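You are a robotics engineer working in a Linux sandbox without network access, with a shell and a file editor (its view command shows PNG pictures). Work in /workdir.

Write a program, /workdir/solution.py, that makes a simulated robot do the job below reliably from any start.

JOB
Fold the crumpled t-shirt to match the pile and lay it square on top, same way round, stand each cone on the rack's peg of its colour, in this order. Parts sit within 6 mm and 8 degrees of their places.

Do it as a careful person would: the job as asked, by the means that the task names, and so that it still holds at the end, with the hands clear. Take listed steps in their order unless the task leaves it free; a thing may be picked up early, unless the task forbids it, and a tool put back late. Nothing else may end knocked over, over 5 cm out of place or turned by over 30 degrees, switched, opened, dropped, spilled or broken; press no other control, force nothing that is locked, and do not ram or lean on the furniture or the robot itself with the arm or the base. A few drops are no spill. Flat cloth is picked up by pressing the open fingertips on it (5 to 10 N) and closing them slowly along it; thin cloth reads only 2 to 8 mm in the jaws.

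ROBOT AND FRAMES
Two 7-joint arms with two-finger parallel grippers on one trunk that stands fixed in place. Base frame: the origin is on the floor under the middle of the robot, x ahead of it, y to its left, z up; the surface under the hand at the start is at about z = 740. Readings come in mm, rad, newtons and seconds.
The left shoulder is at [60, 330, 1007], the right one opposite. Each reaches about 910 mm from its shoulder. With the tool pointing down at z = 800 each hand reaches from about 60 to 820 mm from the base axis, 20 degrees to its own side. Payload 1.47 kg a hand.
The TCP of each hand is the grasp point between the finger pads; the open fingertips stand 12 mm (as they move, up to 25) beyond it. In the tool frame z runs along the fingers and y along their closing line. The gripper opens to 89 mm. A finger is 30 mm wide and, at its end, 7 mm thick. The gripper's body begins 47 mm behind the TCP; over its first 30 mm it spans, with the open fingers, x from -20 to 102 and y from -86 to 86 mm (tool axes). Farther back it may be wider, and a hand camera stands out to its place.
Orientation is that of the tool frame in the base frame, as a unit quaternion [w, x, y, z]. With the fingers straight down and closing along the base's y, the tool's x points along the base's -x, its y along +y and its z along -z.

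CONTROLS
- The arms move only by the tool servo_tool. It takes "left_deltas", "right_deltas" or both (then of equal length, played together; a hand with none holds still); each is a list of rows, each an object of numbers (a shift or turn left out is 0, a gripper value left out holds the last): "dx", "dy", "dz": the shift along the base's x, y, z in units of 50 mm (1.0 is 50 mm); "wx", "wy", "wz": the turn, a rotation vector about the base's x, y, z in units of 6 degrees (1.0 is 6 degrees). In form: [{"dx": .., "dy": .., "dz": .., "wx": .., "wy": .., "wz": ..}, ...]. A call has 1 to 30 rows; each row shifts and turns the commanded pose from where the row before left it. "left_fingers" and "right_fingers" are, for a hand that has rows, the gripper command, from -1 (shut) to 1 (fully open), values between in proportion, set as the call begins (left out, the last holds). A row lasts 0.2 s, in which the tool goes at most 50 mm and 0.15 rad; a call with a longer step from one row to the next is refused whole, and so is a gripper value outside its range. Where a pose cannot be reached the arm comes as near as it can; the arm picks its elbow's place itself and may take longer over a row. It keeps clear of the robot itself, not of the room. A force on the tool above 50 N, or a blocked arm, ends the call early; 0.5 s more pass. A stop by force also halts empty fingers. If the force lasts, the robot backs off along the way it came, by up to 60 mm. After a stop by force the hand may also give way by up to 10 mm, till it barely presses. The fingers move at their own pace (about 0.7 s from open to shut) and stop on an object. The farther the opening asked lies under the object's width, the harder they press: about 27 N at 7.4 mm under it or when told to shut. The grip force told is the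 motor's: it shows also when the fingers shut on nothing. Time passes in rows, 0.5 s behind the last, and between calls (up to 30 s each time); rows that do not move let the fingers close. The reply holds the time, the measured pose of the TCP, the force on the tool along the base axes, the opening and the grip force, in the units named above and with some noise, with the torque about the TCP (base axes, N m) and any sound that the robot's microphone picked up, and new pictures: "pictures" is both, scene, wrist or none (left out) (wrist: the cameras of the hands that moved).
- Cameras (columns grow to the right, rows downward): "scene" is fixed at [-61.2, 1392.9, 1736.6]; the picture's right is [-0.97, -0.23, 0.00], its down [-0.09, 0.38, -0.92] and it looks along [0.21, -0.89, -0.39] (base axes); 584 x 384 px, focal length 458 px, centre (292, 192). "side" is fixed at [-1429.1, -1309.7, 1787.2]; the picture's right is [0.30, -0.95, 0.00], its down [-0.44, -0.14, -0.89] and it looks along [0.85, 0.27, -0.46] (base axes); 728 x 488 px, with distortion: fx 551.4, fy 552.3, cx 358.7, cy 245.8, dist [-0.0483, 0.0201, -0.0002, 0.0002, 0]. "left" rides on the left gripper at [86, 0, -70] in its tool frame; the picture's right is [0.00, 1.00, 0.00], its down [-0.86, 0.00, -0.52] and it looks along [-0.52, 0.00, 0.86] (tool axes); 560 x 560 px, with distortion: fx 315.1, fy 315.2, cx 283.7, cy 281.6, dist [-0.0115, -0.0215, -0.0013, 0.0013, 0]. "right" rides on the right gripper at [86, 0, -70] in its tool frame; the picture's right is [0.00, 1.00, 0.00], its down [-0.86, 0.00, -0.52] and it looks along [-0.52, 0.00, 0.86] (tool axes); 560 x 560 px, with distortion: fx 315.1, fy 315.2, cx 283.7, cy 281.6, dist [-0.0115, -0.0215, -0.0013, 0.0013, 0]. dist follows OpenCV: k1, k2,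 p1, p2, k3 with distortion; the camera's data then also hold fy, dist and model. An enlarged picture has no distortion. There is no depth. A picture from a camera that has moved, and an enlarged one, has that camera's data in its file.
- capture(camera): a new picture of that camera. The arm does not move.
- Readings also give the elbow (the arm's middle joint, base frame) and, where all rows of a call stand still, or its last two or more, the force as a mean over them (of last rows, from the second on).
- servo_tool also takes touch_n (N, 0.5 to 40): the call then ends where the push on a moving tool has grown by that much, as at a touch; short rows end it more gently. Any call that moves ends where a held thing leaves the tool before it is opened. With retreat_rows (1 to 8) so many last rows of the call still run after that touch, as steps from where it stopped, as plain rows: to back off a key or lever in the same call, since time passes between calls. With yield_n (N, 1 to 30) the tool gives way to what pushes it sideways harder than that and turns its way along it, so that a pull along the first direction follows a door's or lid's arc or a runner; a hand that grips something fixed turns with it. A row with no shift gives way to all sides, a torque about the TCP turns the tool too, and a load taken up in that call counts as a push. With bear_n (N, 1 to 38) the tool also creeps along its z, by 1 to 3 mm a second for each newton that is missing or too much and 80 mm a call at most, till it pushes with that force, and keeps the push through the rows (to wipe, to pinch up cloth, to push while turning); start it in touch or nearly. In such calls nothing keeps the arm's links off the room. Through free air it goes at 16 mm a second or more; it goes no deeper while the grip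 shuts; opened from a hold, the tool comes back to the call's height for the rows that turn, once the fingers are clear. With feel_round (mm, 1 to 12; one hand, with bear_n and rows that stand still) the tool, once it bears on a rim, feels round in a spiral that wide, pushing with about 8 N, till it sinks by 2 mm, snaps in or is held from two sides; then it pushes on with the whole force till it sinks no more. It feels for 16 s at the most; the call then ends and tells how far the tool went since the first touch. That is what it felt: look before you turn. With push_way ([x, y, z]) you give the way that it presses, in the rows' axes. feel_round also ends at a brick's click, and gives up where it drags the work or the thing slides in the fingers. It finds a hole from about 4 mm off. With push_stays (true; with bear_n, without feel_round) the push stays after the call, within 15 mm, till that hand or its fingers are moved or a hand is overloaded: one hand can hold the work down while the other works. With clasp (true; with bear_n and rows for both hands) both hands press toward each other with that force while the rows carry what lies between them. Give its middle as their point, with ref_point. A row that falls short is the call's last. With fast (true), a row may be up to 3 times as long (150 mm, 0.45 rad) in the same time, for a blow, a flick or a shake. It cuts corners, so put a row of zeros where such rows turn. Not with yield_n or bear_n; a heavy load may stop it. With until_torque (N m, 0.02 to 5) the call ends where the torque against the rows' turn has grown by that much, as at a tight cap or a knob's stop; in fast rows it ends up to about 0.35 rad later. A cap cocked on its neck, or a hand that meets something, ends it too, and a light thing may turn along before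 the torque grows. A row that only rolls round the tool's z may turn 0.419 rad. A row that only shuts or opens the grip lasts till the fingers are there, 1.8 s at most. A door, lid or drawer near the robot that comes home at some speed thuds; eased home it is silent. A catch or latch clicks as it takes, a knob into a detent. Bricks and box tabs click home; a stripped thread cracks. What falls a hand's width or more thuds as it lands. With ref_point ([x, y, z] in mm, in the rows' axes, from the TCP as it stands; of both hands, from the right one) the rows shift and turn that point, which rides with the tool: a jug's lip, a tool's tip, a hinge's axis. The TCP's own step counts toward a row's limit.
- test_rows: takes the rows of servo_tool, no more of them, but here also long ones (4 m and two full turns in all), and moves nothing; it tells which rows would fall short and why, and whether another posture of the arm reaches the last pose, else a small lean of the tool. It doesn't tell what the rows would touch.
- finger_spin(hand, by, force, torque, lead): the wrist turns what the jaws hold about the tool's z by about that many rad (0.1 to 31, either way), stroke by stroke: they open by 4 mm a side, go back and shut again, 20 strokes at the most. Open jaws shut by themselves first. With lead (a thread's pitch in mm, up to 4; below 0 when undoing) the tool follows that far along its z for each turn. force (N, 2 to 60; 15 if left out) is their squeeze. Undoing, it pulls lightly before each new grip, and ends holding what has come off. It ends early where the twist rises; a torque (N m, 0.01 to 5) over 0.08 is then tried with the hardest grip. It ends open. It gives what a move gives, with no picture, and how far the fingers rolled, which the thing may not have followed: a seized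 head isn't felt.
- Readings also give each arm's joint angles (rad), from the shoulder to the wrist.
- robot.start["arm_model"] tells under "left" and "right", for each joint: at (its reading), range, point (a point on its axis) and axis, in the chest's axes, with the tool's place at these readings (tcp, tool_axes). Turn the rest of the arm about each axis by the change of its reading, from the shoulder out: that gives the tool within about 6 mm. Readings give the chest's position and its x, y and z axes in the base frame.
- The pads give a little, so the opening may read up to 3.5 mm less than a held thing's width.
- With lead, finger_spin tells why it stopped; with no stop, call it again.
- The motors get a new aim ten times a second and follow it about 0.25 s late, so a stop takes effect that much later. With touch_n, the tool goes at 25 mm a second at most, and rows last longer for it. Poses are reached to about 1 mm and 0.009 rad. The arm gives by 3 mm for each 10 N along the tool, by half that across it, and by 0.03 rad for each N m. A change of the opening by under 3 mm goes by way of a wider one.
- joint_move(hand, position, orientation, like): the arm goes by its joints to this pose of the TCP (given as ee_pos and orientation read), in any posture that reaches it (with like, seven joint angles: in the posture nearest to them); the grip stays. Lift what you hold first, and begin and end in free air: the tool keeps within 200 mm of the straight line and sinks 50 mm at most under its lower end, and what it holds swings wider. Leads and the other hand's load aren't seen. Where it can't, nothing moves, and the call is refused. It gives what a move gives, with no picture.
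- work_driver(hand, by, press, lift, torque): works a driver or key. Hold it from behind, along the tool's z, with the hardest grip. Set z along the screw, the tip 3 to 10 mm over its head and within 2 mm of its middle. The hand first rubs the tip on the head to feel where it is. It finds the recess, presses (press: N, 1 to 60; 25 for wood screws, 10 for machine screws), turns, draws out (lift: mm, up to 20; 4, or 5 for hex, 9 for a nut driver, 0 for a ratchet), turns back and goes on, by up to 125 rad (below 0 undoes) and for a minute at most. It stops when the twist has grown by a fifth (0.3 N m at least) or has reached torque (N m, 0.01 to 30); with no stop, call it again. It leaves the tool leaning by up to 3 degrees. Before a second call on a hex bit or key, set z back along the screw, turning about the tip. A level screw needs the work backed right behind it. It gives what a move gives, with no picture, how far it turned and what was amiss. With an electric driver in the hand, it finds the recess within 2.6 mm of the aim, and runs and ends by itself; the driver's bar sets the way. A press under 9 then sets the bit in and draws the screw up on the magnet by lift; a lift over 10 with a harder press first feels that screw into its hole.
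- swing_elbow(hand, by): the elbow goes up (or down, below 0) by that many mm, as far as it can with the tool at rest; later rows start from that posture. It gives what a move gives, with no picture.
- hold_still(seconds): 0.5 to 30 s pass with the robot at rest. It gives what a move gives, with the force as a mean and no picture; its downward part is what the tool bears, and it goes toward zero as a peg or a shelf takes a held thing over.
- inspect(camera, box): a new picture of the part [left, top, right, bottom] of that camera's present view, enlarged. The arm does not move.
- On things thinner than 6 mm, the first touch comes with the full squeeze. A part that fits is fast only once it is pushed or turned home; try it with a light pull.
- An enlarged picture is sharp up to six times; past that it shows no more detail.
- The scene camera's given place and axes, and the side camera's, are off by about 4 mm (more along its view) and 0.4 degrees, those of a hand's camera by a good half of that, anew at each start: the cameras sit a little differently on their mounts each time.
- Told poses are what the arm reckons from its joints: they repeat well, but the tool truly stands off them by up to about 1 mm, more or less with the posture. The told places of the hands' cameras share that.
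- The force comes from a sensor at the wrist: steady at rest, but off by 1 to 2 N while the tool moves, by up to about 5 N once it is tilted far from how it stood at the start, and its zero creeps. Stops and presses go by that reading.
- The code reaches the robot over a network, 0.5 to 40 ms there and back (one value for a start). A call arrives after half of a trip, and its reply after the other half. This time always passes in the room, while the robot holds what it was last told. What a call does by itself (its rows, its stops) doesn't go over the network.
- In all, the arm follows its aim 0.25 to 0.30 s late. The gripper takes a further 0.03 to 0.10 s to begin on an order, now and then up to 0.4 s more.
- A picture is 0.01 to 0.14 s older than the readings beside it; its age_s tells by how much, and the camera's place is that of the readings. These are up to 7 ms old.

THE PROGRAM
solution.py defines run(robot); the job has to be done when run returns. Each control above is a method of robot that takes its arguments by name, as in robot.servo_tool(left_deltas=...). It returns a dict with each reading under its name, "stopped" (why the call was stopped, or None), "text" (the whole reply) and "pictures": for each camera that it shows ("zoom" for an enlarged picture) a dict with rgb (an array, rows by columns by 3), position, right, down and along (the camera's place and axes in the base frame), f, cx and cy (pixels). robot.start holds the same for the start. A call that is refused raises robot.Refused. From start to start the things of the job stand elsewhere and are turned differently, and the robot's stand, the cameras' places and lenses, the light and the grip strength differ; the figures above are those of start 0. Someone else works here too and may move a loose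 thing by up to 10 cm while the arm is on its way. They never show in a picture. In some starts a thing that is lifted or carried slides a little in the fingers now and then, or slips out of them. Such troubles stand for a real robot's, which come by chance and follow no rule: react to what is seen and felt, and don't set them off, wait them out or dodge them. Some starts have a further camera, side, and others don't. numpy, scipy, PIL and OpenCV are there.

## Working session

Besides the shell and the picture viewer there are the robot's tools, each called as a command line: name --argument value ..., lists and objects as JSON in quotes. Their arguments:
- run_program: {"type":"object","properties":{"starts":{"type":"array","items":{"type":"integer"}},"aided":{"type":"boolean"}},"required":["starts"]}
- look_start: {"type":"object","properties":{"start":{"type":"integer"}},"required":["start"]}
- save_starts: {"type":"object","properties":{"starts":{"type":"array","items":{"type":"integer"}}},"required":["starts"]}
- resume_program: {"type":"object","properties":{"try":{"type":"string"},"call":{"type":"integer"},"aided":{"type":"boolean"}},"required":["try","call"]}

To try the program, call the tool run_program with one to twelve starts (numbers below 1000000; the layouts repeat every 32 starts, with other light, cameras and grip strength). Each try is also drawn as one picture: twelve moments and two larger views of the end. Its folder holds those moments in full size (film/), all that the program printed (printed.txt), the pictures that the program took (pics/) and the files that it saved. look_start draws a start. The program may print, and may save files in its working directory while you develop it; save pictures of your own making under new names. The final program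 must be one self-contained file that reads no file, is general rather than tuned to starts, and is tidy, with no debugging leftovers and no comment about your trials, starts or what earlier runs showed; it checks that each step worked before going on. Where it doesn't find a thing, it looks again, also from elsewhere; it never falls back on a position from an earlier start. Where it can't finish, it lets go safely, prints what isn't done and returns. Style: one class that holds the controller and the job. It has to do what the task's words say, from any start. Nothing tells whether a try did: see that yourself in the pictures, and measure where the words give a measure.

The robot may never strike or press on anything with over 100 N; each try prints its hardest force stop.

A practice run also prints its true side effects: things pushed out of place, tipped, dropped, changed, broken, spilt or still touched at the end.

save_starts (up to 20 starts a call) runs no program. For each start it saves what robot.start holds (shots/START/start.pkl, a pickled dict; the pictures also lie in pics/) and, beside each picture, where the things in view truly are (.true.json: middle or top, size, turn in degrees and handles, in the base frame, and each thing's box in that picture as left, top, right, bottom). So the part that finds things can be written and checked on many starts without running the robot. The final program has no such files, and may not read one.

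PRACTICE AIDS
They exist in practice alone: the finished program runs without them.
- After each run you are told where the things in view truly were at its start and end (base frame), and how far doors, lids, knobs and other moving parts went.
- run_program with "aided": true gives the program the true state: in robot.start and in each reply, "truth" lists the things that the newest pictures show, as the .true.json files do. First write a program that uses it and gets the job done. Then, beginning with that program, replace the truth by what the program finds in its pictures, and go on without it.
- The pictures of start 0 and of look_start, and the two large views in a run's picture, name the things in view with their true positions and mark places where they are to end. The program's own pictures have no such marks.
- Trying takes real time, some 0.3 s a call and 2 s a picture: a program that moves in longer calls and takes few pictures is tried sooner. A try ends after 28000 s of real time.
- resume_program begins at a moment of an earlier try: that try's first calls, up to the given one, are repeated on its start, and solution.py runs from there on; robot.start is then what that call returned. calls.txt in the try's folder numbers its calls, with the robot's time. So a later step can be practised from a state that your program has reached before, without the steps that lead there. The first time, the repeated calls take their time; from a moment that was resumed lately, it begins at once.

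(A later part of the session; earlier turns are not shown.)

run_program --starts '[5,8,9,11,14,22,2,17,30,12,24,13]' --aided true

```text
start 5: the program ran to its end; ended at 230 s after 114 calls; force stops 0; side effects: none; picture: runs/016_start5/film.png
truly, at the start (base frame, mm): teal t-shirt middle [800.0, 443.0, 772.0], its own corners (two of the hem, then the upper outer ends) [[725.0, 469.0, 741.0], [795.0, 449.0, 741.0], [808.0, 333.0, 741.0], [778.0, 535.0, 741.0]], the middle of its top edge [869.0, 390.0, 745.0], 20% lying open; peg rack middle [648.0, -407.0, 768.0], turned -60.0 degrees; batch thread cone middle [333.0, -414.0, 785.0], turned -138.0 degrees; batch thread cone middle [376.0, -494.0, 786.0], turned 14.0 degrees; batch thread cone middle [492.0, -535.0, 782.0], turned 59.0 degrees; batch thread cone middle [427.0, -226.0, 782.0], turned -31.0 degrees; batch thread cone middle [478.0, -426.0, 788.0], turned -12.0 degrees; thread board middle [417.0, -375.0, 743.0], turned -90.0 degrees; folded teal t-shirt middle [481.0, 430.0, 798.0], turned -87.0 degrees; folded teal t-shirt middle [487.0, 426.0, 777.0], turned -86.0 degrees; folded teal t-shirt middle [485.0, 431.0, 756.0], turned -88.0 degrees; t-shirt board middle [485.0, 429.0, 743.0], turned -87.0 degrees
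truly, at the end (base frame, mm): teal t-shirt middle [429.0, 413.0, 804.0], its own corners (two of the hem, then the upper outer ends) [[433.0, 345.0, 817.0], [381.0, 310.0, 760.0], [520.0, 304.0, 741.0], [424.0, 471.0, 809.0]], the middle of its top edge [589.0, 443.0, 810.0], 41% lying open; peg rack middle [648.0, -407.0, 768.0], turned -60.0 degrees; batch thread cone middle [333.0, -414.0, 785.0], turned -138.0 degrees; batch thread cone middle [376.0, -494.0, 786.0], turned 14.0 degrees; batch thread cone middle [492.0, -535.0, 782.0], turned 59.0 degrees; batch thread cone middle [427.0, -226.0, 782.0], turned -31.0 degrees; batch thread cone middle [478.0, -426.0, 788.0], turned -12.0 degrees; folded teal t-shirt middle [481.0, 430.0, 798.0], turned -87.0 degrees; folded teal t-shirt middle [487.0, 426.0, 777.0], turned -86.0 degrees; folded teal t-shirt middle [485.0, 431.0, 756.0], turned -88.0 degrees; t-shirt board middle [485.0, 429.0, 743.0], turned -87.0 degrees; elastic spindle middle [487.0, -740.0, 768.0], turned -90.0 degrees; thread board middle [417.0, -375.0, 743.0], turned -90.0 degrees

start 8: the program ran to its end; ended at 92 s after 45 calls; force stops 0; side effects: none; picture: runs/016_start8/film.png
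truly, at the start (base frame, mm): teal t-shirt middle [753.0, 407.0, 772.0], its own corners (two of the hem, then the upper outer ends) [[674.0, 396.0, 741.0], [746.0, 410.0, 741.0], [810.0, 312.0, 741.0], [693.0, 479.0, 741.0]], the middle of its top edge [838.0, 391.0, 745.0], 21% lying open; peg rack middle [670.0, -506.0, 768.0], turned -32.0 degrees; batch thread cone middle [465.0, -563.0, 782.0], turned 157.0 degrees; batch thread cone middle [392.0, -324.0, 788.0], turned -170.0 degrees; batch thread cone middle [438.0, -638.0, 782.0], turned 70.0 degrees; batch thread cone middle [527.0, -347.0, 782.0], turned -80.0 degrees; batch thread cone middle [369.0, -388.0, 788.0], turned 83.0 degrees; thread board middle [417.0, -425.0, 743.0], turned -90.0 degrees; folded teal t-shirt middle [457.0, 350.0, 798.0], turned -92.0 degrees; folded teal t-shirt middle [460.0, 342.0, 777.0], turned -91.0 degrees; folded teal t-shirt middle [461.0, 350.0, 756.0], turned -94.0 degrees; t-shirt board middle [461.0, 349.0, 743.0], turned -92.0 degrees
truly, at the end (base frame, mm): teal t-shirt middle [630.0, 19.0, 748.0], its own corners (two of the hem, then the upper outer ends) [[425.0, 143.0, 742.0], [492.0, -64.0, 742.0], [740.0, -156.0, 758.0], [729.0, 259.0, 742.0]], the middle of its top edge [618.0, 33.0, 742.0], 60% lying open; peg rack middle [670.0, -506.0, 768.0], turned -32.0 degrees; batch thread cone middle [465.0, -563.0, 782.0], turned 157.0 degrees; batch thread cone middle [392.0, -324.0, 788.0], turned -170.0 degrees; batch thread cone middle [438.0, -638.0, 782.0], turned 70.0 degrees; batch thread cone middle [527.0, -347.0, 782.0], turned -80.0 degrees; batch thread cone middle [369.0, -388.0, 788.0], turned 83.0 degrees; thread board middle [417.0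, -425.0, 743.0], turned -90.0 degrees; elastic spindle middle [487.0, -790.0, 768.0], turned -90.0 degrees
truly, parts that move: mailer front wall turns from 90 (shut) to 0 (open) degrees: 0 at the start, 0 to 0 on the way, 0 at the end; mailer right front ear turns from 90 (shut) to 0 (open) degrees: -0 at the start, -0 to -0 on the way, -0 at the end
no hem

start 9: the program ran to its end; ended at 243 s after 125 calls; force stops 0; side effects: none; picture: runs/016_start9/film.png
truly, at the start (base frame, mm): teal t-shirt middle [648.0, 185.0, 772.0], its own corners (two of the hem, then the upper outer ends) [[569.0, 180.0, 741.0], [641.0, 188.0, 741.0], [697.0, 86.0, 741.0], [594.0, 262.0, 741.0]], the middle of its top edge [732.0, 161.0, 745.0], 20% lying open; peg rack middle [543.0, -518.0, 768.0], turned -130.0 degrees; batch thread cone middle [300.0, -502.0, 785.0], turned 106.0 degrees; batch thread cone middle [387.0, -506.0, 786.0], turned 4.0 degrees; batch thread cone middle [436.0, -683.0, 782.0], turned -24.0 degrees; batch thread cone middle [470.0, -840.0, 782.0], turned 116.0 degrees; batch thread cone middle [218.0, -605.0, 782.0], turned 12.0 degrees; folded teal t-shirt middle [369.0, 164.0, 798.0], turned -85.0 degrees; folded teal t-shirt middle [376.0, 162.0, 777.0], turned -84.0 degrees; folded teal t-shirt middle [374.0, 165.0, 756.0], turned -86.0 degrees; t-shirt board middle [374.0, 163.0, 743.0], turned -85.0 degrees; thread board middle [317.0, -625.0, 743.0], turned -90.0 degrees
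truly, at the end (base frame, mm): teal t-shirt middle [326.0, 118.0, 806.0], its own corners (two of the hem, then the upper outer ends) [[340.0, 30.0, 781.0], [308.0, 16.0, 754.0], [347.0, 104.0, 828.0], [292.0, 244.0, 766.0]], the middle of its top edge [478.0, 168.0, 813.0], 40% lying open; peg rack middle [543.0, -518.0, 768.0], turned -130.0 degrees; batch thread cone middle [300.0, -502.0, 785.0], turned 106.0 degrees; batch thread cone middle [387.0, -506.0, 786.0], turned 4.0 degrees; batch thread cone middle [436.0, -683.0, 782.0], turned -24.0 degrees; batch thread cone middle [470.0, -840.0, 782.0], turned 116.0 degrees; batch thread cone middle [218.0, -605.0, 782.0], turned 12.0 degrees; folded teal t-shirt middle [369.0, 164.0, 798.0], turned -85.0 degrees; folded teal t-shirt middle [376.0, 162.0, 777.0], turned -84.0 degrees; folded teal t-shirt middle [374.0, 165.0, 756.0], turned -86.0 degrees; t-shirt board middle [374.0, 163.0, 743.0], turned -85.0 degrees; thread board middle [317.0, -625.0, 743.0], turned -90.0 degrees

start 11: the program ran to its end; ended at 255 s after 128 calls; force stops 0; side effects: none; picture: runs/016_start11/film.png
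truly, at the start (base frame, mm): teal t-shirt middle [663.0, 536.0, 772.0], its own corners (two of the hem, then the upper outer ends) [[592.0, 500.0, 741.0], [655.0, 537.0, 741.0], [747.0, 465.0, 741.0], [582.0, 585.0, 741.0]], the middle of its top edge [749.0, 548.0, 745.0], 20% lying open; peg rack middle [527.0, -266.0, 768.0], turned -71.0 degrees; batch thread cone middle [343.0, -164.0, 782.0], turned -12.0 degrees; batch thread cone middle [306.0, -300.0, 788.0], turned 66.0 degrees; batch thread cone middle [264.0, -227.0, 788.0], turned -23.0 degrees; batch thread cone middle [516.0, -479.0, 782.0], turned -173.0 degrees; batch thread cone middle [442.0, -450.0, 782.0], turned 100.0 degrees; thread board middle [317.0, -325.0, 743.0], turned -90.0 degrees; folded teal t-shirt middle [350.0, 471.0, 798.0], turned -93.0 degrees; folded teal t-shirt middle [354.0, 463.0, 777.0], turned -92.0 degrees; folded teal t-shirt middle [355.0, 471.0, 756.0], turned -94.0 degrees; t-shirt board middle [355.0, 470.0, 743.0], turned -93.0 degrees
truly, at the end (base frame, mm): teal t-shirt middle [299.0, 453.0, 807.0], its own corners (two of the hem, then the upper outer ends) [[275.0, 403.0, 814.0], [246.0, 354.0, 794.0], [309.0, 390.0, 812.0], [326.0, 554.0, 814.0]], the middle of its top edge [465.0, 470.0, 810.0], 40% lying open; peg rack middle [527.0, -266.0, 768.0], turned -71.0 degrees; batch thread cone middle [343.0, -164.0, 782.0], turned -12.0 degrees; batch thread cone middle [306.0, -300.0, 788.0], turned 66.0 degrees; batch thread cone middle [264.0, -227.0, 788.0], turned -23.0 degrees; batch thread cone middle [516.0, -479.0, 782.0], turned -173.0 degrees; batch thread cone middle [442.0, -450.0, 782.0], turned 100.0 degrees; folded teal t-shirt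 middle [350.0, 471.0, 798.0], turned -93.0 degrees; folded teal t-shirt middle [354.0, 463.0, 777.0], turned -92.0 degrees; folded teal t-shirt middle [355.0, 471.0, 756.0], turned -94.0 degrees; t-shirt board middle [355.0, 470.0, 743.0], turned -93.0 degrees; elastic spindle middle [387.0, -690.0, 768.0], turned -90.0 degrees; hemmed pair of shorts middle [582.0, -625.0, 771.0], its own corners (two of the hem, then the upper outer ends) [[567.0, -607.0, 741.0], [569.0, -689.0, 741.0], [633.0, -685.0, 743.0], [634.0, -564.0, 742.0]], the middle of its top edge [644.0, -623.0, 741.0], 16% lying open

start 14: the program ran to its end; ended at 228 s after 111 calls; force stops 2, the hardest at 50 N; side effects: none; picture: runs/016_start14/film.png
truly, at the start (base frame, mm): teal t-shirt middle [713.0, 476.0, 772.0], its own corners (two of the hem, then the upper outer ends) [[636.0, 495.0, 741.0], [708.0, 482.0, 741.0], [732.0, 367.0, 741.0], [684.0, 566.0, 741.0]], the middle of its top edge [787.0, 430.0, 745.0], 20% lying open; peg rack middle [603.0, -389.0, 768.0], turned 113.0 degrees; batch thread cone middle [303.0, -245.0, 786.0], turned -120.0 degrees; batch thread cone middle [295.0, -506.0, 782.0], turned 18.0 degrees; batch thread cone middle [305.0, -402.0, 786.0], turned -86.0 degrees; batch thread cone middle [410.0, -534.0, 782.0], turned -93.0 degrees; batch thread cone middle [451.0, -408.0, 788.0], turned 170.0 degrees; thread board middle [380.0, -351.0, 743.0], turned -81.0 degrees; folded teal t-shirt middle [420.0, 408.0, 798.0], turned -80.0 degrees; folded teal t-shirt middle [427.0, 407.0, 777.0], turned -79.0 degrees; folded teal t-shirt middle [425.0, 409.0, 756.0], turned -82.0 degrees; t-shirt board middle [425.0, 407.0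, 743.0], turned -80.0 degrees
truly, at the end (base frame, mm): teal t-shirt middle [403.0, 370.0, 813.0], its own corners (two of the hem, then the upper outer ends) [[358.0, 235.0, 751.0], [314.0, 240.0, 760.0], [525.0, 374.0, 820.0], [504.0, 453.0, 809.0]], the middle of its top edge [446.0, 450.0, 839.0], 29% lying open; peg rack middle [603.0, -389.0, 768.0], turned 113.0 degrees; batch thread cone middle [303.0, -245.0, 786.0], turned -120.0 degrees; batch thread cone middle [295.0, -506.0, 782.0], turned 18.0 degrees; batch thread cone middle [305.0, -402.0, 786.0], turned -86.0 degrees; batch thread cone middle [410.0, -534.0, 782.0], turned -93.0 degrees; batch thread cone middle [451.0, -408.0, 788.0], turned 170.0 degrees; folded teal t-shirt middle [421.0, 408.0, 798.0], turned -80.0 degrees; folded teal t-shirt middle [427.0, 407.0, 777.0], turned -79.0 degrees; folded teal t-shirt middle [425.0, 409.0, 756.0], turned -82.0 degrees; t-shirt board middle [425.0, 407.0, 743.0], turned -80.0 degrees; elastic spindle middle [437.0, -740.0, 768.0], turned -90.0 degrees
truly, parts that move: mailer right inner wall turns from 90 (shut) to 0 (open) degrees: 0 at the start, 0 to 0 on the way, 0 at the end

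start 22: the program ran to its end; ended at 246 s after 124 calls; force stops 0; side effects: none; picture: runs/016_start22/film.png
truly, at the start (base frame, mm): teal t-shirt middle [745.0, 364.0, 772.0], its own corners (two of the hem, then the upper outer ends) [[666.0, 368.0, 741.0], [738.0, 369.0, 741.0], [784.0, 261.0, 741.0], [698.0, 446.0, 741.0]], the middle of its top edge [826.0, 333.0, 745.0], 20% lying open; peg rack middle [616.0, -372.0, 768.0], turned -124.0 degrees; batch thread cone middle [372.0, -322.0, 782.0], turned 53.0 degrees; batch thread cone middle [365.0, -469.0, 788.0], turned -110.0 degrees; batch thread cone middle [349.0, -401.0, 788.0], turned 60.0 degrees; batch thread cone middle [273.0, -538.0, 782.0], turned -80.0 degrees; batch thread cone middle [487.0, -660.0, 782.0], turned -104.0 degrees; thread board middle [367.0, -475.0, 743.0], turned -90.0 degrees; folded teal t-shirt middle [417.0, 324.0, 798.0], turned -104.0 degrees; folded teal t-shirt middle [418.0, 311.0, 777.0], turned -103.0 degrees
truly, at the end (base frame, mm): teal t-shirt middle [393.0, 314.0, 819.0], its own corners (two of the hem, then the upper outer ends) [[490.0, 334.0, 817.0], [454.0, 258.0, 813.0], [368.0, 285.0, 813.0], [358.0, 437.0, 797.0]], the middle of its top edge [519.0, 288.0, 818.0], 33% lying open; peg rack middle [616.0, -372.0, 768.0], turned -124.0 degrees; batch thread cone middle [372.0, -322.0, 782.0], turned 53.0 degrees; batch thread cone middle [365.0, -469.0, 788.0], turned -110.0 degrees; batch thread cone middle [349.0, -401.0, 788.0], turned 60.0 degrees; batch thread cone middle [273.0, -538.0, 782.0], turned -80.0 degrees; batch thread cone middle [487.0, -660.0, 782.0], turned -104.0 degrees; folded teal t-shirt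 middle [417.0, 324.0, 798.0], turned -104.0 degrees; folded teal t-shirt middle [418.0, 311.0, 777.0], turned -103.0 degrees; folded teal t-shirt middle [422.0, 323.0, 756.0], turned -105.0 degrees; t-shirt board middle [421.0, 322.0, 743.0], turned -104.0 degrees; thread board middle [367.0, -475.0, 743.0], turned -90.0 degrees; elastic spindle middle [437.0, -840.0, 768.0], turned -90.0 degrees

start 2: the program ran to its end; ended at 180 s after 93 calls; force stops 3, the hardest at 56 N; side effects: none; picture: runs/016_start2/film.png
truly, at the start (base frame, mm): teal t-shirt middle [720.0, 318.0, 772.0], its own corners (two of the hem, then the upper outer ends) [[642.0, 335.0, 741.0], [715.0, 324.0, 741.0], [742.0, 210.0, 741.0], [687.0, 407.0, 741.0]], the middle of its top edge [795.0, 275.0, 745.0], 21% lying open; peg rack middle [626.0, -434.0, 768.0], turned 99.0 degrees; batch thread cone middle [393.0, -318.0, 782.0], turned 147.0 degrees; batch thread cone middle [270.0, -353.0, 782.0], turned -171.0 degrees; batch thread cone middle [404.0, -633.0, 782.0], turned 167.0 degrees; batch thread cone middle [473.0, -441.0, 782.0], turned -50.0 degrees; batch thread cone middle [493.0, -349.0, 782.0], turned -179.0 degrees; folded teal t-shirt middle [428.0, 299.0, 798.0], turned -93.0 degrees; folded teal t-shirt middle [431.0, 290.0, 777.0], turned -92.0 degrees; folded teal t-shirt middle [432.0, 299.0, 756.0], turned -94.0 degrees; thread board middle [367.0, -475.0, 743.0], turned -90.0 degrees; t-shirt board middle [432.0, 297.0, 743.0], turned -93.0 degrees
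truly, at the end (base frame, mm): teal t-shirt middle [486.0, -86.0, 746.0], its own corners (two of the hem, then the upper outer ends) [[712.0, 2.0, 745.0], [710.0, -220.0, 755.0], [400.0, -280.0, 754.0], [384.0, -76.0, 753.0]], the middle of its top edge [287.0, -63.0, 742.0], 74% lying open; peg rack middle [626.0, -434.0, 768.0], turned 99.0 degrees; batch thread cone middle [395.0, -323.0, 782.0], turned 142.0 degrees; batch thread cone middle [270.0, -353.0, 782.0], turned -171.0 degrees; batch thread cone middle [404.0, -633.0, 782.0], turned 167.0 degrees; batch thread cone middle [473.0, -441.0, 782.0], turned -50.0 degrees; batch thread cone middle [493.0, -349.0, 782.0], turned -179.0 degrees; thread board middle [367.0, -475.0, 743.0], turned -90.0 degrees
truly, parts that move: mailer front wall turns from 90 (shut) to 0 (open) degrees: 0 at the start, 0 to 0 on the way, 0 at the end; mailer right front ear turns from 90 (shut) to 0 (open) degrees: -0 at the start, -0 to -0 on the way, -0 at the end
the cloth was not caught

start 17: the program ran to its end; ended at 220 s after 108 calls; force stops 0; side effects: none; picture: runs/016_start17/film.png
truly, at the start (base frame, mm): teal t-shirt middle [790.0, 410.0, 772.0], its own corners (two of the hem, then the upper outer ends) [[714.0, 432.0, 741.0], [785.0, 416.0, 741.0], [803.0, 301.0, 741.0], [764.0, 501.0, 741.0]], the middle of its top edge [861.0, 361.0, 745.0], 20% lying open; peg rack middle [676.0, -446.0, 768.0], turned 102.0 degrees; batch thread cone middle [345.0, -484.0, 782.0], turned -6.0 degrees; batch thread cone middle [429.0, -502.0, 788.0], turned -69.0 degrees; batch thread cone middle [547.0, -492.0, 782.0], turned -54.0 degrees; batch thread cone middle [396.0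, -268.0, 756.0], turned 175.0 degrees; batch thread cone middle [412.0, -598.0, 782.0], turned -69.0 degrees; thread board middle [433.0, -438.0, 743.0], turned -94.0 degrees; folded teal t-shirt middle [453.0, 357.0, 798.0], turned -90.0 degrees; folded teal t-shirt middle [459.0, 351.0, 777.0], turned -89.0 degrees; folded teal t-shirt middle [457.0, 357.0, 756.0], turned -92.0 degrees; t-shirt board middle [457.0, 356.0, 743.0], turned -90.0 degrees
truly, at the end (base frame, mm): teal t-shirt middle [405.0, 331.0, 803.0], its own corners (two of the hem, then the upper outer ends) [[460.0, 280.0, 818.0], [332.0, 196.0, 760.0], [384.0, 255.0, 803.0], [436.0, 458.0, 747.0]], the middle of its top edge [559.0, 343.0, 810.0], 40% lying open; peg rack middle [676.0, -446.0, 768.0], turned 102.0 degrees; batch thread cone middle [345.0, -484.0, 782.0], turned -6.0 degrees; batch thread cone middle [429.0, -502.0, 788.0], turned -69.0 degrees; batch thread cone middle [547.0, -492.0, 782.0], turned -54.0 degrees; batch thread cone middle [396.0, -268.0, 756.0], turned 175.0 degrees; batch thread cone middle [412.0, -598.0, 782.0], turned -69.0 degrees; folded teal t-shirt middle [453.0, 357.0, 798.0], turned -90.0 degrees; folded teal t-shirt middle [459.0, 351.0, 777.0], turned -89.0 degrees; folded teal t-shirt middle [457.0, 357.0, 756.0], turned -92.0 degrees; t-shirt board middle [457.0, 356.0, 743.0], turned -90.0 degrees; thread board middle [433.0, -438.0, 743.0], turned -94.0 degrees; elastic spindle middle [487.0, -790.0, 768.0], turned -90.0 degrees; mailer front wall middle [609.0, -50.0, 501.0], turned to 0.0 degrees (shut 90.0, open 0.0)
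truly, parts that move: mailer front wall turns from 90 (shut) to 0 (open) degrees: 0 at the start, 0 to 0 on the way, 0 at the end; mailer right front ear turns from 90 (shut) to 0 (open) degrees: -0 at the start, -0 to -0 on the way, -0 at the end

start 30: the program ran to its end; ended at 251 s after 114 calls; force stops 0; side effects: none; picture: runs/016_start30/film.png
truly, at the start (base frame, mm): teal t-shirt middle [646.0, 654.0, 772.0], its own corners (two of the hem, then the upper outer ends) [[567.0, 653.0, 741.0], [640.0, 658.0, 741.0], [691.0, 554.0, 741.0], [595.0, 734.0, 741.0]], the middle of its top edge [729.0, 628.0, 745.0], 21% lying open; peg rack middle [554.0, -91.0, 768.0], turned 67.0 degrees; batch thread cone middle [284.0, -105.0, 786.0], turned 166.0 degrees; batch thread cone middle [414.0, -353.0, 782.0], turned -165.0 degrees; batch thread cone middle [324.0, -382.0, 782.0], turned 16.0 degrees; batch thread cone middle [284.0, -223.0, 788.0], turned 174.0 degrees; batch thread cone middle [221.0, -124.0, 782.0], turned 85.0 degrees; thread board middle [317.0, -225.0, 743.0], turned -90.0 degrees; folded teal t-shirt middle [378.0, 578.0, 798.0], turned -85.0 degrees; folded teal t-shirt middle [385.0, 576.0, 777.0], turned -84.0 degrees; folded teal t-shirt middle [383.0, 579.0, 756.0], turned -86.0 degrees
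truly, at the end (base frame, mm): teal t-shirt middle [332.0, 549.0, 812.0], its own corners (two of the hem, then the upper outer ends) [[394.0, 517.0, 810.0], [312.0, 426.0, 762.0], [332.0, 538.0, 820.0], [318.0, 662.0, 800.0]], the middle of its top edge [476.0, 566.0, 810.0], 35% lying open; peg rack middle [554.0, -91.0, 768.0], turned 67.0 degrees; batch thread cone middle [284.0, -105.0, 786.0], turned 166.0 degrees; batch thread cone middle [414.0, -353.0, 782.0], turned -165.0 degrees; batch thread cone middle [324.0, -382.0, 782.0], turned 16.0 degrees; batch thread cone middle [284.0, -223.0, 788.0], turned 174.0 degrees; batch thread cone middle [221.0, -124.0, 782.0], turned 85.0 degrees; folded teal t-shirt middle [378.0, 578.0, 798.0], turned -85.0 degrees; folded teal t-shirt middle [385.0, 576.0, 777.0], turned -84.0 degrees; folded teal t-shirt middle [383.0, 579.0, 756.0], turned -86.0 degrees; t-shirt board middle [383.0, 577.0, 743.0], turned -85.0 degrees; elastic spindle middle [387.0, -590.0, 768.0], turned -90.0 degrees; stock thread cone middle [270.0, -980.0, 1205.0], turned 90.0 degrees; stock thread cone middle [155.0, -980.0, 1205.0], turned -170.0 degrees; hemmed pair of shorts middle [581.0, -525.0, 771.0], its own corners (two of the hem, then the upper outer ends) [[567.0, -507.0, 741.0], [569.0, -589.0, 741.0], [633.0, -585.0, 743.0], [634.0, -464.0, 742.0]], the middle of its top edge [644.0, -523.0, 741.0], 16% lying open

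start 12: the program ran to its end; ended at 60 s after 30 calls; force stops 0; side effects: none; picture: runs/016_start12/film.png
truly, at the start (base frame, mm): teal t-shirt middle [725.0, 581.0, 772.0], its own corners (two of the hem, then the upper outer ends) [[651.0, 554.0, 741.0], [718.0, 582.0, 741.0], [800.0, 500.0, 741.0], [651.0, 639.0, 741.0]], the middle of its top edge [812.0, 583.0, 745.0], 21% lying open; peg rack middle [589.0, -339.0, 768.0], turned -1.0 degrees; batch thread cone middle [261.0, -397.0, 782.0], turned -94.0 degrees; batch thread cone middle [323.0, -418.0, 782.0], turned 9.0 degrees; batch thread cone middle [489.0, -499.0, 782.0], turned 84.0 degrees; batch thread cone middle [406.0, -198.0, 788.0], turned -136.0 degrees; batch thread cone middle [578.0, -116.0, 782.0], turned -26.0 degrees; thread board middle [367.0, -275.0, 743.0], turned -90.0 degrees; folded teal t-shirt middle [430.0, 485.0, 798.0], turned -94.0 degrees; folded teal t-shirt middle [433.0, 476.0, 777.0], turned -93.0 degrees
truly, at the end (base frame, mm): teal t-shirt middle [593.0, 126.0, 747.0], its own corners (two of the hem, then the upper outer ends) [[394.0, 252.0, 742.0], [459.0, -1.0, 742.0], [629.0, -93.0, 741.0], [662.0, 366.0, 741.0]], the middle of its top edge [585.0, 146.0, 741.0], 65% lying open; peg rack middle [589.0, -339.0, 768.0], turned -1.0 degrees; batch thread cone middle [261.0, -397.0, 782.0], turned -94.0 degrees; batch thread cone middle [323.0, -418.0, 782.0], turned 9.0 degrees; batch thread cone middle [489.0, -499.0, 782.0], turned 84.0 degrees; batch thread cone middle [406.0, -198.0, 788.0], turned -136.0 degrees; batch thread cone middle [578.0, -116.0, 782.0], turned -26.0 degrees; elastic spindle middle [437.0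, -640.0, 768.0], turned -90.0 degrees; stock thread cone middle [320.0, -1030.0, 1205.0], turned 90.0 degrees; stock thread cone middle [205.0, -1030.0, 1205.0], turned -170.0 degrees
the cloth is out of reach

start 24: the program ran to its end; ended at 236 s after 121 calls; force stops 0; side effects: none; picture: runs/016_start24/film.png
truly, at the start (base frame, mm): teal t-shirt middle [825.0, 309.0, 772.0], its own corners (two of the hem, then the upper outer ends) [[749.0, 333.0, 741.0], [820.0, 315.0, 741.0], [836.0, 199.0, 741.0], [801.0, 400.0, 741.0]], the middle of its top edge [895.0, 258.0, 745.0], 21% lying open; peg rack middle [721.0, -456.0, 768.0], turned -33.0 degrees; batch thread cone middle [366.0, -528.0, 782.0], turned -22.0 degrees; batch thread cone middle [490.0, -534.0, 788.0], turned 26.0 degrees; batch thread cone middle [511.0, -440.0, 788.0], turned -46.0 degrees; batch thread cone middle [589.0, -719.0, 782.0], turned 75.0 degrees; batch thread cone middle [446.0, -362.0, 782.0], turned 117.0 degrees; folded teal t-shirt middle [494.0, 258.0, 798.0], turned -89.0 degrees; folded teal t-shirt middle [500.0, 253.0, 777.0], turned -87.0 degrees; folded teal t-shirt middle [499.0, 258.0, 756.0], turned -90.0 degrees; t-shirt board middle [498.0, 256.0, 743.0], turned -89.0 degrees; thread board middle [467.0, -525.0, 743.0], turned -90.0 degrees; elastic spindle middle [537.0, -890.0, 768.0], turned -90.0 degrees
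truly, at the end (base frame, mm): teal t-shirt middle [458.0, 218.0, 816.0], its own corners (two of the hem, then the upper outer ends) [[451.0, 155.0, 785.0], [526.0, 205.0, 816.0], [467.0, 232.0, 818.0], [432.0, 341.0, 782.0]], the middle of its top edge [597.0, 220.0, 810.0], 36% lying open; peg rack middle [721.0, -456.0, 768.0], turned -33.0 degrees; batch thread cone middle [366.0, -528.0, 782.0], turned -22.0 degrees; batch thread cone middle [490.0, -534.0, 788.0], turned 26.0 degrees; batch thread cone middle [511.0, -440.0, 788.0], turned -46.0 degrees; batch thread cone middle [589.0, -719.0, 782.0], turned 75.0 degrees; batch thread cone middle [446.0, -362.0, 782.0], turned 117.0 degrees; folded teal t-shirt middle [494.0, 258.0, 798.0], turned -89.0 degrees; folded teal t-shirt middle [500.0, 253.0, 777.0], turned -87.0 degrees; folded teal t-shirt middle [499.0, 258.0, 756.0], turned -90.0 degrees; t-shirt board middle [498.0, 256.0, 743.0], turned -89.0 degrees; thread board middle [467.0, -525.0, 743.0], turned -90.0 degrees

start 13: the program ran to its end; ended at 277 s after 127 calls; force stops 0; side effects: none; picture: runs/016_start13/film.png
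truly, at the start (base frame, mm): teal t-shirt middle [691.0, 151.0, 772.0], its own corners (two of the hem, then the upper outer ends) [[613.0, 135.0, 741.0], [684.0, 153.0, 741.0], [753.0, 60.0, 741.0], [626.0, 219.0, 741.0]], the middle of its top edge [777.0, 139.0, 745.0], 21% lying open; peg rack middle [598.0, -675.0, 768.0], turned 176.0 degrees; batch thread cone middle [448.0, -535.0, 786.0], turned 112.0 degrees; batch thread cone middle [370.0, -838.0, 782.0], turned -174.0 degrees; batch thread cone middle [349.0, -487.0, 756.0], turned 7.0 degrees; batch thread cone middle [565.0, -524.0, 782.0], turned 112.0 degrees; batch thread cone middle [522.0, -853.0, 782.0], turned 33.0 degrees; folded teal t-shirt middle [417.0, 111.0, 798.0], turned -83.0 degrees; folded teal t-shirt middle [424.0, 110.0, 777.0], turned -82.0 degrees; folded teal t-shirt middle [422.0, 112.0, 756.0], turned -84.0 degrees; t-shirt board middle [422.0, 110.0, 743.0], turned -83.0 degrees; thread board middle [382.0, -656.0, 743.0], turned -90.0 degrees
truly, at the end (base frame, mm): teal t-shirt middle [403.0, 116.0, 823.0], its own corners (two of the hem, then the upper outer ends) [[485.0, 171.0, 826.0], [491.0, 84.0, 817.0], [407.0, 90.0, 819.0], [317.0, 210.0, 808.0]], the middle of its top edge [520.0, 146.0, 821.0], 28% lying open; peg rack middle [598.0, -675.0, 768.0], turned 176.0 degrees; batch thread cone middle [448.0, -535.0, 786.0], turned 112.0 degrees; batch thread cone middle [370.0, -838.0, 782.0], turned -174.0 degrees; batch thread cone middle [349.0, -487.0, 756.0], turned 7.0 degrees; batch thread cone middle [565.0, -524.0, 782.0], turned 112.0 degrees; batch thread cone middle [522.0, -853.0, 782.0], turned 33.0 degrees; folded teal t-shirt middle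 [418.0, 111.0, 798.0], turned -83.0 degrees; folded teal t-shirt middle [424.0, 110.0, 777.0], turned -82.0 degrees; folded teal t-shirt middle [422.0, 112.0, 756.0], turned -84.0 degrees; t-shirt board middle [422.0, 110.0, 743.0], turned -83.0 degrees; thread board middle [382.0, -656.0, 743.0], turned -90.0 degrees; mailer front wall middle [559.0, -300.0, 501.0], turned to 0.0 degrees (shut 90.0, open 0.0)
truly, parts that move: mailer front wall turns from 90 (shut) to 0 (open) degrees: 0 at the start, 0 to 0 on the way, 0 at the end; mailer right front ear turns from 90 (shut) to 0 (open) degrees: -0 at the start, -0 to -0 on the way, -0 at the end; mailer right outer wall turns from 90 (shut) to 0 (open) degrees: 0 at the start, 0 to 0 on the way, 0 at the end; mailer right inner wall turns from 90 (shut) to 0 (open) degrees: 0 at the start, 0 to 0 on the way, 0 at the end
```

```bash
cd /workdir && python3 dev/grid.py 016 220 c_lay1 c_lay1b d_lay2 e_half f_sides f_pat g_pack h_pile i_side; for s in 5 8 9 11 14 22 2 17 30 12 24 13; do echo $s $(grep -h "== [d-h]" runs/016_start$s/log.txt | sed "s/== \([a-z_0-9]*\) .*top_z': \([0-9]*\).*/\1 \2/"); done
```

```text
(2640, 1980, 3)
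5 d_lay2 774 e_half 783 f_sides 780 g_pack 790 h_pile 856
8
9 d_lay2 773 e_half 780 f_sides 777 f_pat 777 g_pack 783 h_pile 844
11 d_lay2 772 e_half 783 f_sides 783 g_pack 783 h_pile 841
14 d_lay2 769 e_half 779 f_sides 779 g_pack 1174 h_pile 867
22 d_lay2 771 e_half 783 f_sides 783 f_pat 783 g_pack 800 h_pile 849
2 d_lay2 766
17 d_lay2 772 e_half 777 f_sides 777 g_pack 802 h_pile 856
30 d_lay2 772 e_half 781 f_sides 781 g_pack 789 h_pile 857
12
24 d_lay2 771 e_half 782 f_sides 781 f_pat 781 g_pack 791 h_pile 845
13 d_lay2 774 e_half 779 f_sides 778 g_pack 794 h_pile 852
```

View /workdir/dev/v.jpg

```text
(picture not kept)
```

```bash
cd /workdir && python3 - <<'E'
import cv2, numpy as np
def crop(run,n,y0=270,y1=580,x0=30,x1=570):
    im=cv2.imread(f'runs/{run}/{n}.png')[y0:y1,x0:x1].astype(float)
    return np.clip(im*1.5,0,255).astype(np.uint8)
rows=[]
for r in ['014_start2','014_start5','014_start9','014_start13']:
    rows.append(np.hstack([crop(r,'d_lay2'),crop(r,'d_spread'),cv2.resize(crop(r,'e_half',330,560,170,430),(350,310))]))
rows.append(np.hstack([crop('016_start11','d_lay2'),crop('016_start17','d_lay2'),cv2.resize(crop('016_start11','e_half',330,560,170,430),(350,310))]))
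cv2.imwrite('dev/v.jpg',np.vstack(rows),[1,90])
E
grep -B3 -A2 STOP runs/016_start2/log.txt | cut -c1-190 | sed 's/ J[-0-9.,]*//g'; echo; grep -B3 -A3 STOP runs/016_start14/log.txt | cut -c1-190 | sed 's/ J[-0-9.,]*//g'
```

```text
#74 se7 t154 | L 371,-116,943 y179 l8,42 w15.6 F0,-0,0  
#75 se9 t157 | L 301,618,1100 y215 l-0,-0 w15.6 F0,0,-0  
#76 se5 t159 | L 300,621,1099 y215 l-0,-0 w15.6 F0,0,0 | R 390,-267,994 y-181 l0,0 w88.8 F0,0,-0  
#77 se6 t161 | R 390,-266,794 y-180 l-1,-1 w24.0 F-1,0,2 STOP stopped in row 6 (right hand): the force on the tool passed its limit at 50 N (the reading 
#78 se2 t162 | R 391,-266,794 y-181 l-0,-1 w24.0 F-2,-0,7  
#79 se1 t163 | R 392,-266,794 y-181 l-0,-1 w0.0 F-0,0,8  
#80 se3 t165 | R 390,-265,804 y-181 l-0,-0 w0.0 F-0,-0,-1  
#81 se1 t166 | R 390,-265,804 y-181 l-0,-0 w30.0 F-0,-0,-0  
#82 se1 t167 | R 391,-265,793 y-180 l-0,-0 w30.0 F-1,0,0 STOP stopped in row 1 (right hand): the force on the tool passed its limit at 50 N (the reading 
#83 se2 t168 | R 393,-264,793 y-181 l0,-1 w30.0 F-2,0,8  
#84 se1 t169 | R 394,-264,793 y-181 l-0,-1 w0.0 F-1,0,9  
#85 se3 t171 | R 392,-265,803 y-181 l-0,-0 w0.0 F-0,-0,-0  
#86 se1 t172 | R 392,-265,803 y-181 l-0,-0 w36.0 F-0,-0,-0  
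#87 se1 t173 | R 403,-262,792 y-181 l2,-3 w36.0 F0,1,-1 STOP stopped in row 1 (right hand): the force on the tool passed its limit at 56 N (the reading 
#88 se2 t174 | R 404,-262,790 y-181 l3,-2 w36.4 F-2,0,8  
#89 se1 t175 | R 407,-262,792 y-181 l3,-2 w0.0 F0,0,12  

#96 ca0 t196  
== g_pack {'centre': [556.0, -15.0, 937.0], 'lies_open': 0.12, 'top_z': 1174.0}
#97 se6 t198 | L 464,-38,996 y180 l-0,-14 w85.9 F4,22,4 | R 453,-138,990 y-182 l-0,13 w12.7 F-4,-23,-4  
#98 se6 t200 | L 463,-50,800 y179 l0,-16 w42.5 F-1,4,4 | R 448,-141,770 y-183 l-1,12 w43.7 F2,-4,-2 STOP stopped in row 6 (left hand): the force on the tool passed
#99 se2 t202 | L 463,-49,795 y179 l0,-15 w43.7 F-0,6,3 | R 449,-141,766 y-183 l-1,12 w44.4 F1,-8,3  
#100 se2 t203 | L 466,-51,794 y179 l0,-16 w41.3 F-2,22,6 | R 450,-139,764 y-185 l-1,13 w42.5 F1,-25,1  
#101 se1 t204 | L 465,-56,795 y179 l0,-17 w10.8 F-0,-0,1 | R 450,-134,768 y-184 l-1,14 w14.9 F0,-0,5 STOP stopped in row 1 (left hand): the force on the tool passe
#102 se3 t205 | L 465,-55,809 y179 l0,-16 w5.3 F0,-0,0 | R 450,-135,779 y-184 l-1,14 w4.8 F0,-1,-1  
#103 se27 t211 | L 305,438,983 y179 l25,-54 w4.8 F0,0,0 | R 319,365,982 y-156 l3,60 w4.3 F1,-3,-1  
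#104 se12 t214 | L 446,468,839 y179 l26,-55 w4.8 F-2,0,7 | R 461,394,840 y-156 l2,61 w4.3 F1,-3,2  
```

View /workdir/dev/v.jpg

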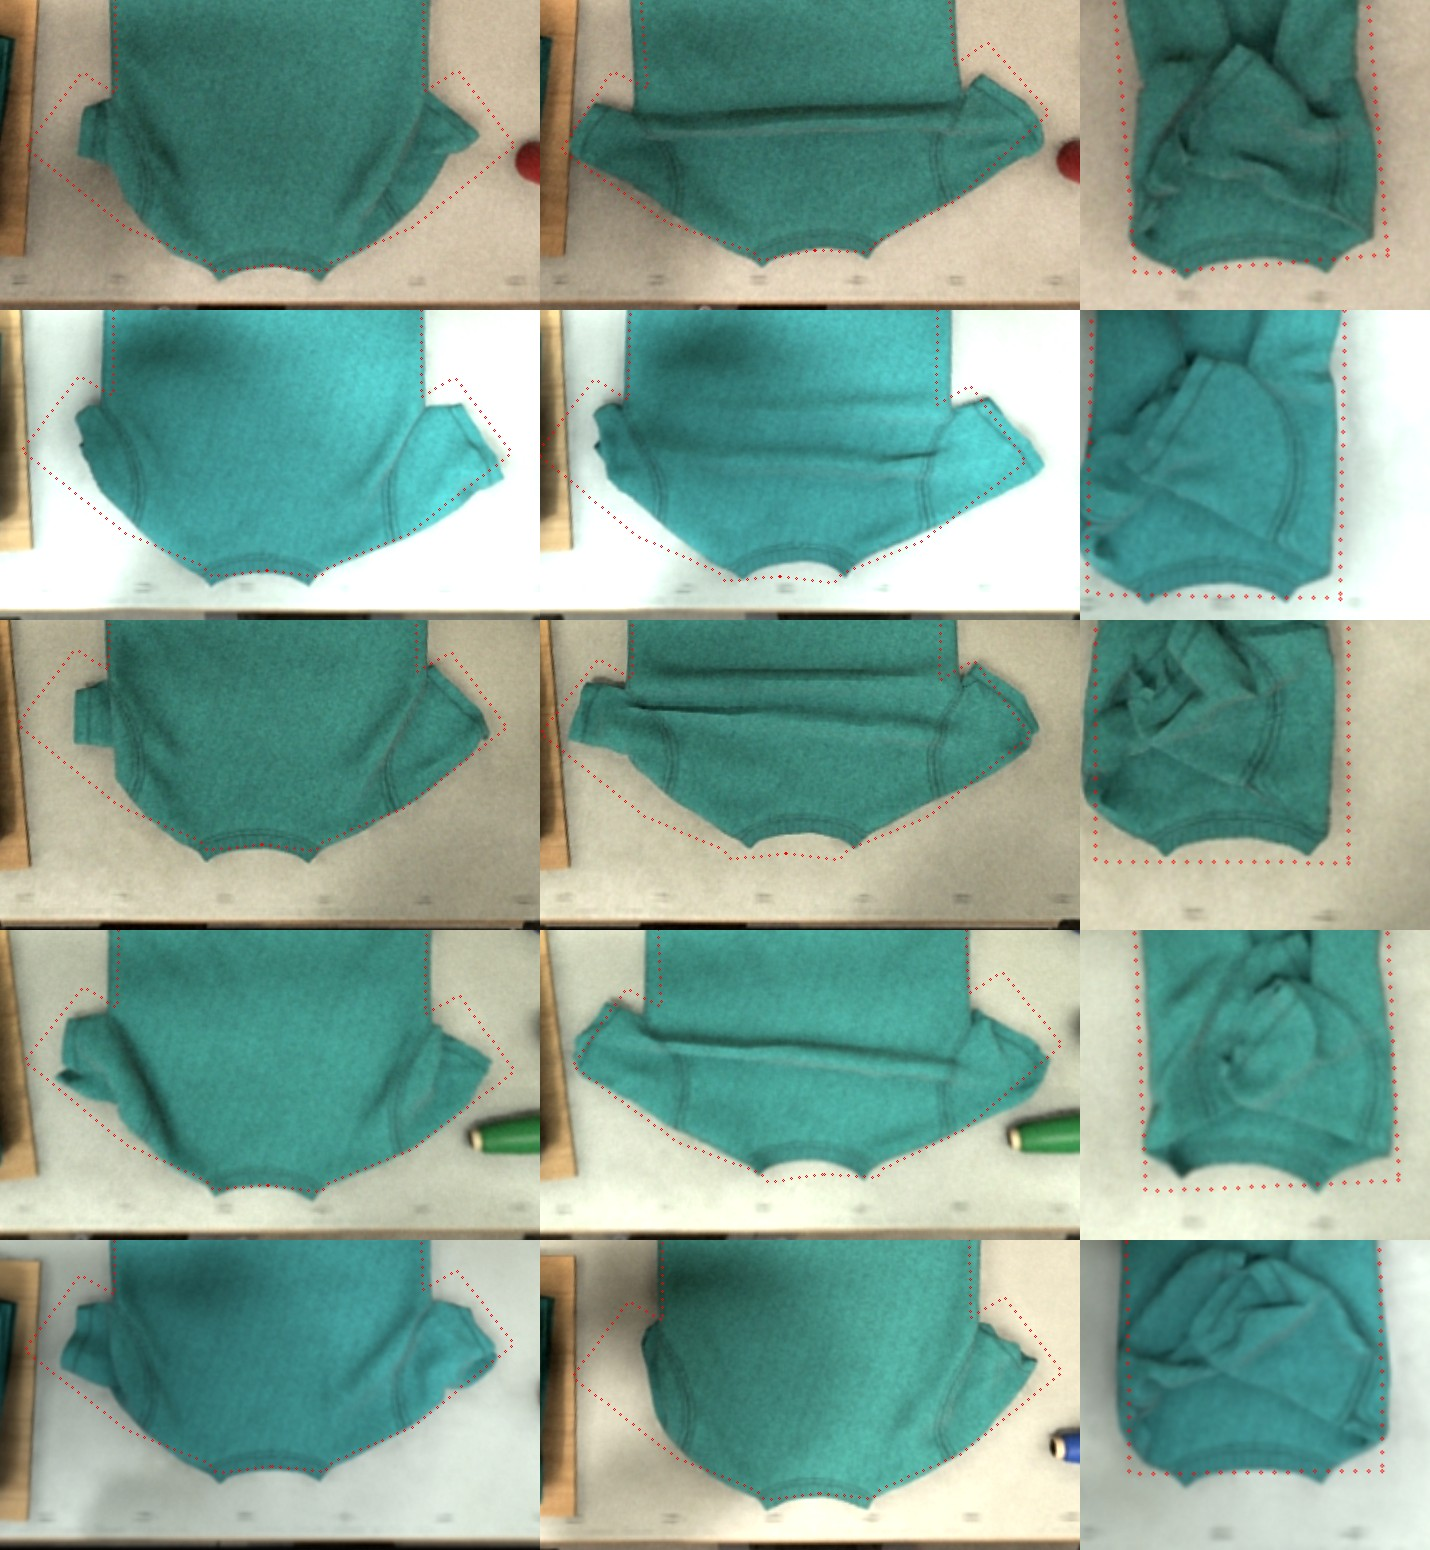

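```bash
cd /workdir && python3 - <<'E'
import cv2, numpy as np
def crop(run,n):
    im=cv2.imread(f'runs/{run}/{n}.png')[70:540,110:510].astype(float)
    im=cv2.resize(np.clip(im*1.5,0,255).astype(np.uint8),(320,376))
    cv2.putText(im,run,(5,20),0,0.6,(0,0,255),2); return im
rows=[np.hstack([crop(f'016_start{s}','b_drag') for s in g]) for g in ([5,24,14,9,30,22],[17,2,8,13,12,11])]
rows.append(np.hstack([crop(f'014_start{s}','b_drag') for s in [17,22,8,13,12,11]]))
rows.append(np.hstack([cv2.resize(np.clip(cv2.imread(f'runs/016_start{s}/c_lay1.png')[60:460,200:600]*1.5,0,255).astype(np.uint8),(320,320)) for s in [5,24,8,13,12,11]]))
cv2.imwrite('dev/v.jpg',np.vstack(rows),[1,90])
E
for s in 5 24 14 9 30 22 17 2 8 13 12 11; do echo $s $(grep -A3 "^#9 " runs/016_start$s/log.txt | grep -v ca0| cut -d'|' -f2 | sed 's/ F.*//' | sed -n '1p;3,4p'); done
```

```text
5 L 817,330,769 y207 l13,6 w2.8 L 420,-38,771 y48 l-0,-0 w2.4 L 420,-38,772 y48 l-0,-0 w16.4
24 L 842,197,770 y208 l25,13 w2.4 L 474,-204,771 y50 l0,0 w2.4 L 474,-204,772 y50 l0,0 w15.9
14 L 733,369,767 y213 l0,0 w5.5 L 370,-68,771 y50 l0,0 w4.8 L 370,-68,772 y50 l-0,0 w15.6
9 L 700,88,767 y231 l0,0 w4.4 L 362,-281,833 y49 l-0,0 w3.6 L 323,-307,770 y49 l-0,0 w3.6
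30 L 695,557,768 y228 l-0,0 w6.4 L 325,113,770 y48 l-0,0 w3.2 L 324,112,770 y48 l-0,0 w16.0
22 L 790,265,769 y224 l7,6 w2.8 L 373,-152,770 y49 l0,-0 w2.4 L 373,-152,770 y49 l0,-0 w16.4
17 L 813,302,769 y211 l12,8 w3.0 L 424,-100,771 y49 l0,0 w3.0 L 423,-100,772 y49 l0,0 w15.9
2 L 744,211,768 y215 l0,-0 w6.0 L 371,-158,772 y47 l0,-0 w2.4 L 371,-158,772 y47 l0,-0 w16.3
8 L 816,313,770 y234 l13,18 w2.4 L 502,-56,900 y48 l0,0 w2.4 L 423,-106,771 y48 l0,-0 w2.4
13 L 756,64,770 y220 l15,13 w2.8 L 439,-307,886 y32 l6,-11 w2.4 L 371,-355,771 y33 l4,-10 w2.4
12 L 802,501,770 y246 l9,21 w2.3 L 472,81,931 y46 l-0,-0 w2.3 L 372,23,770 y46 l-0,-0 w2.3
11 L 748,462,767 y254 l0,0 w3.2 L 399,57,900 y45 l-0,0 w2.7 L 318,11,770 y45 l-0,0 w2.7
```

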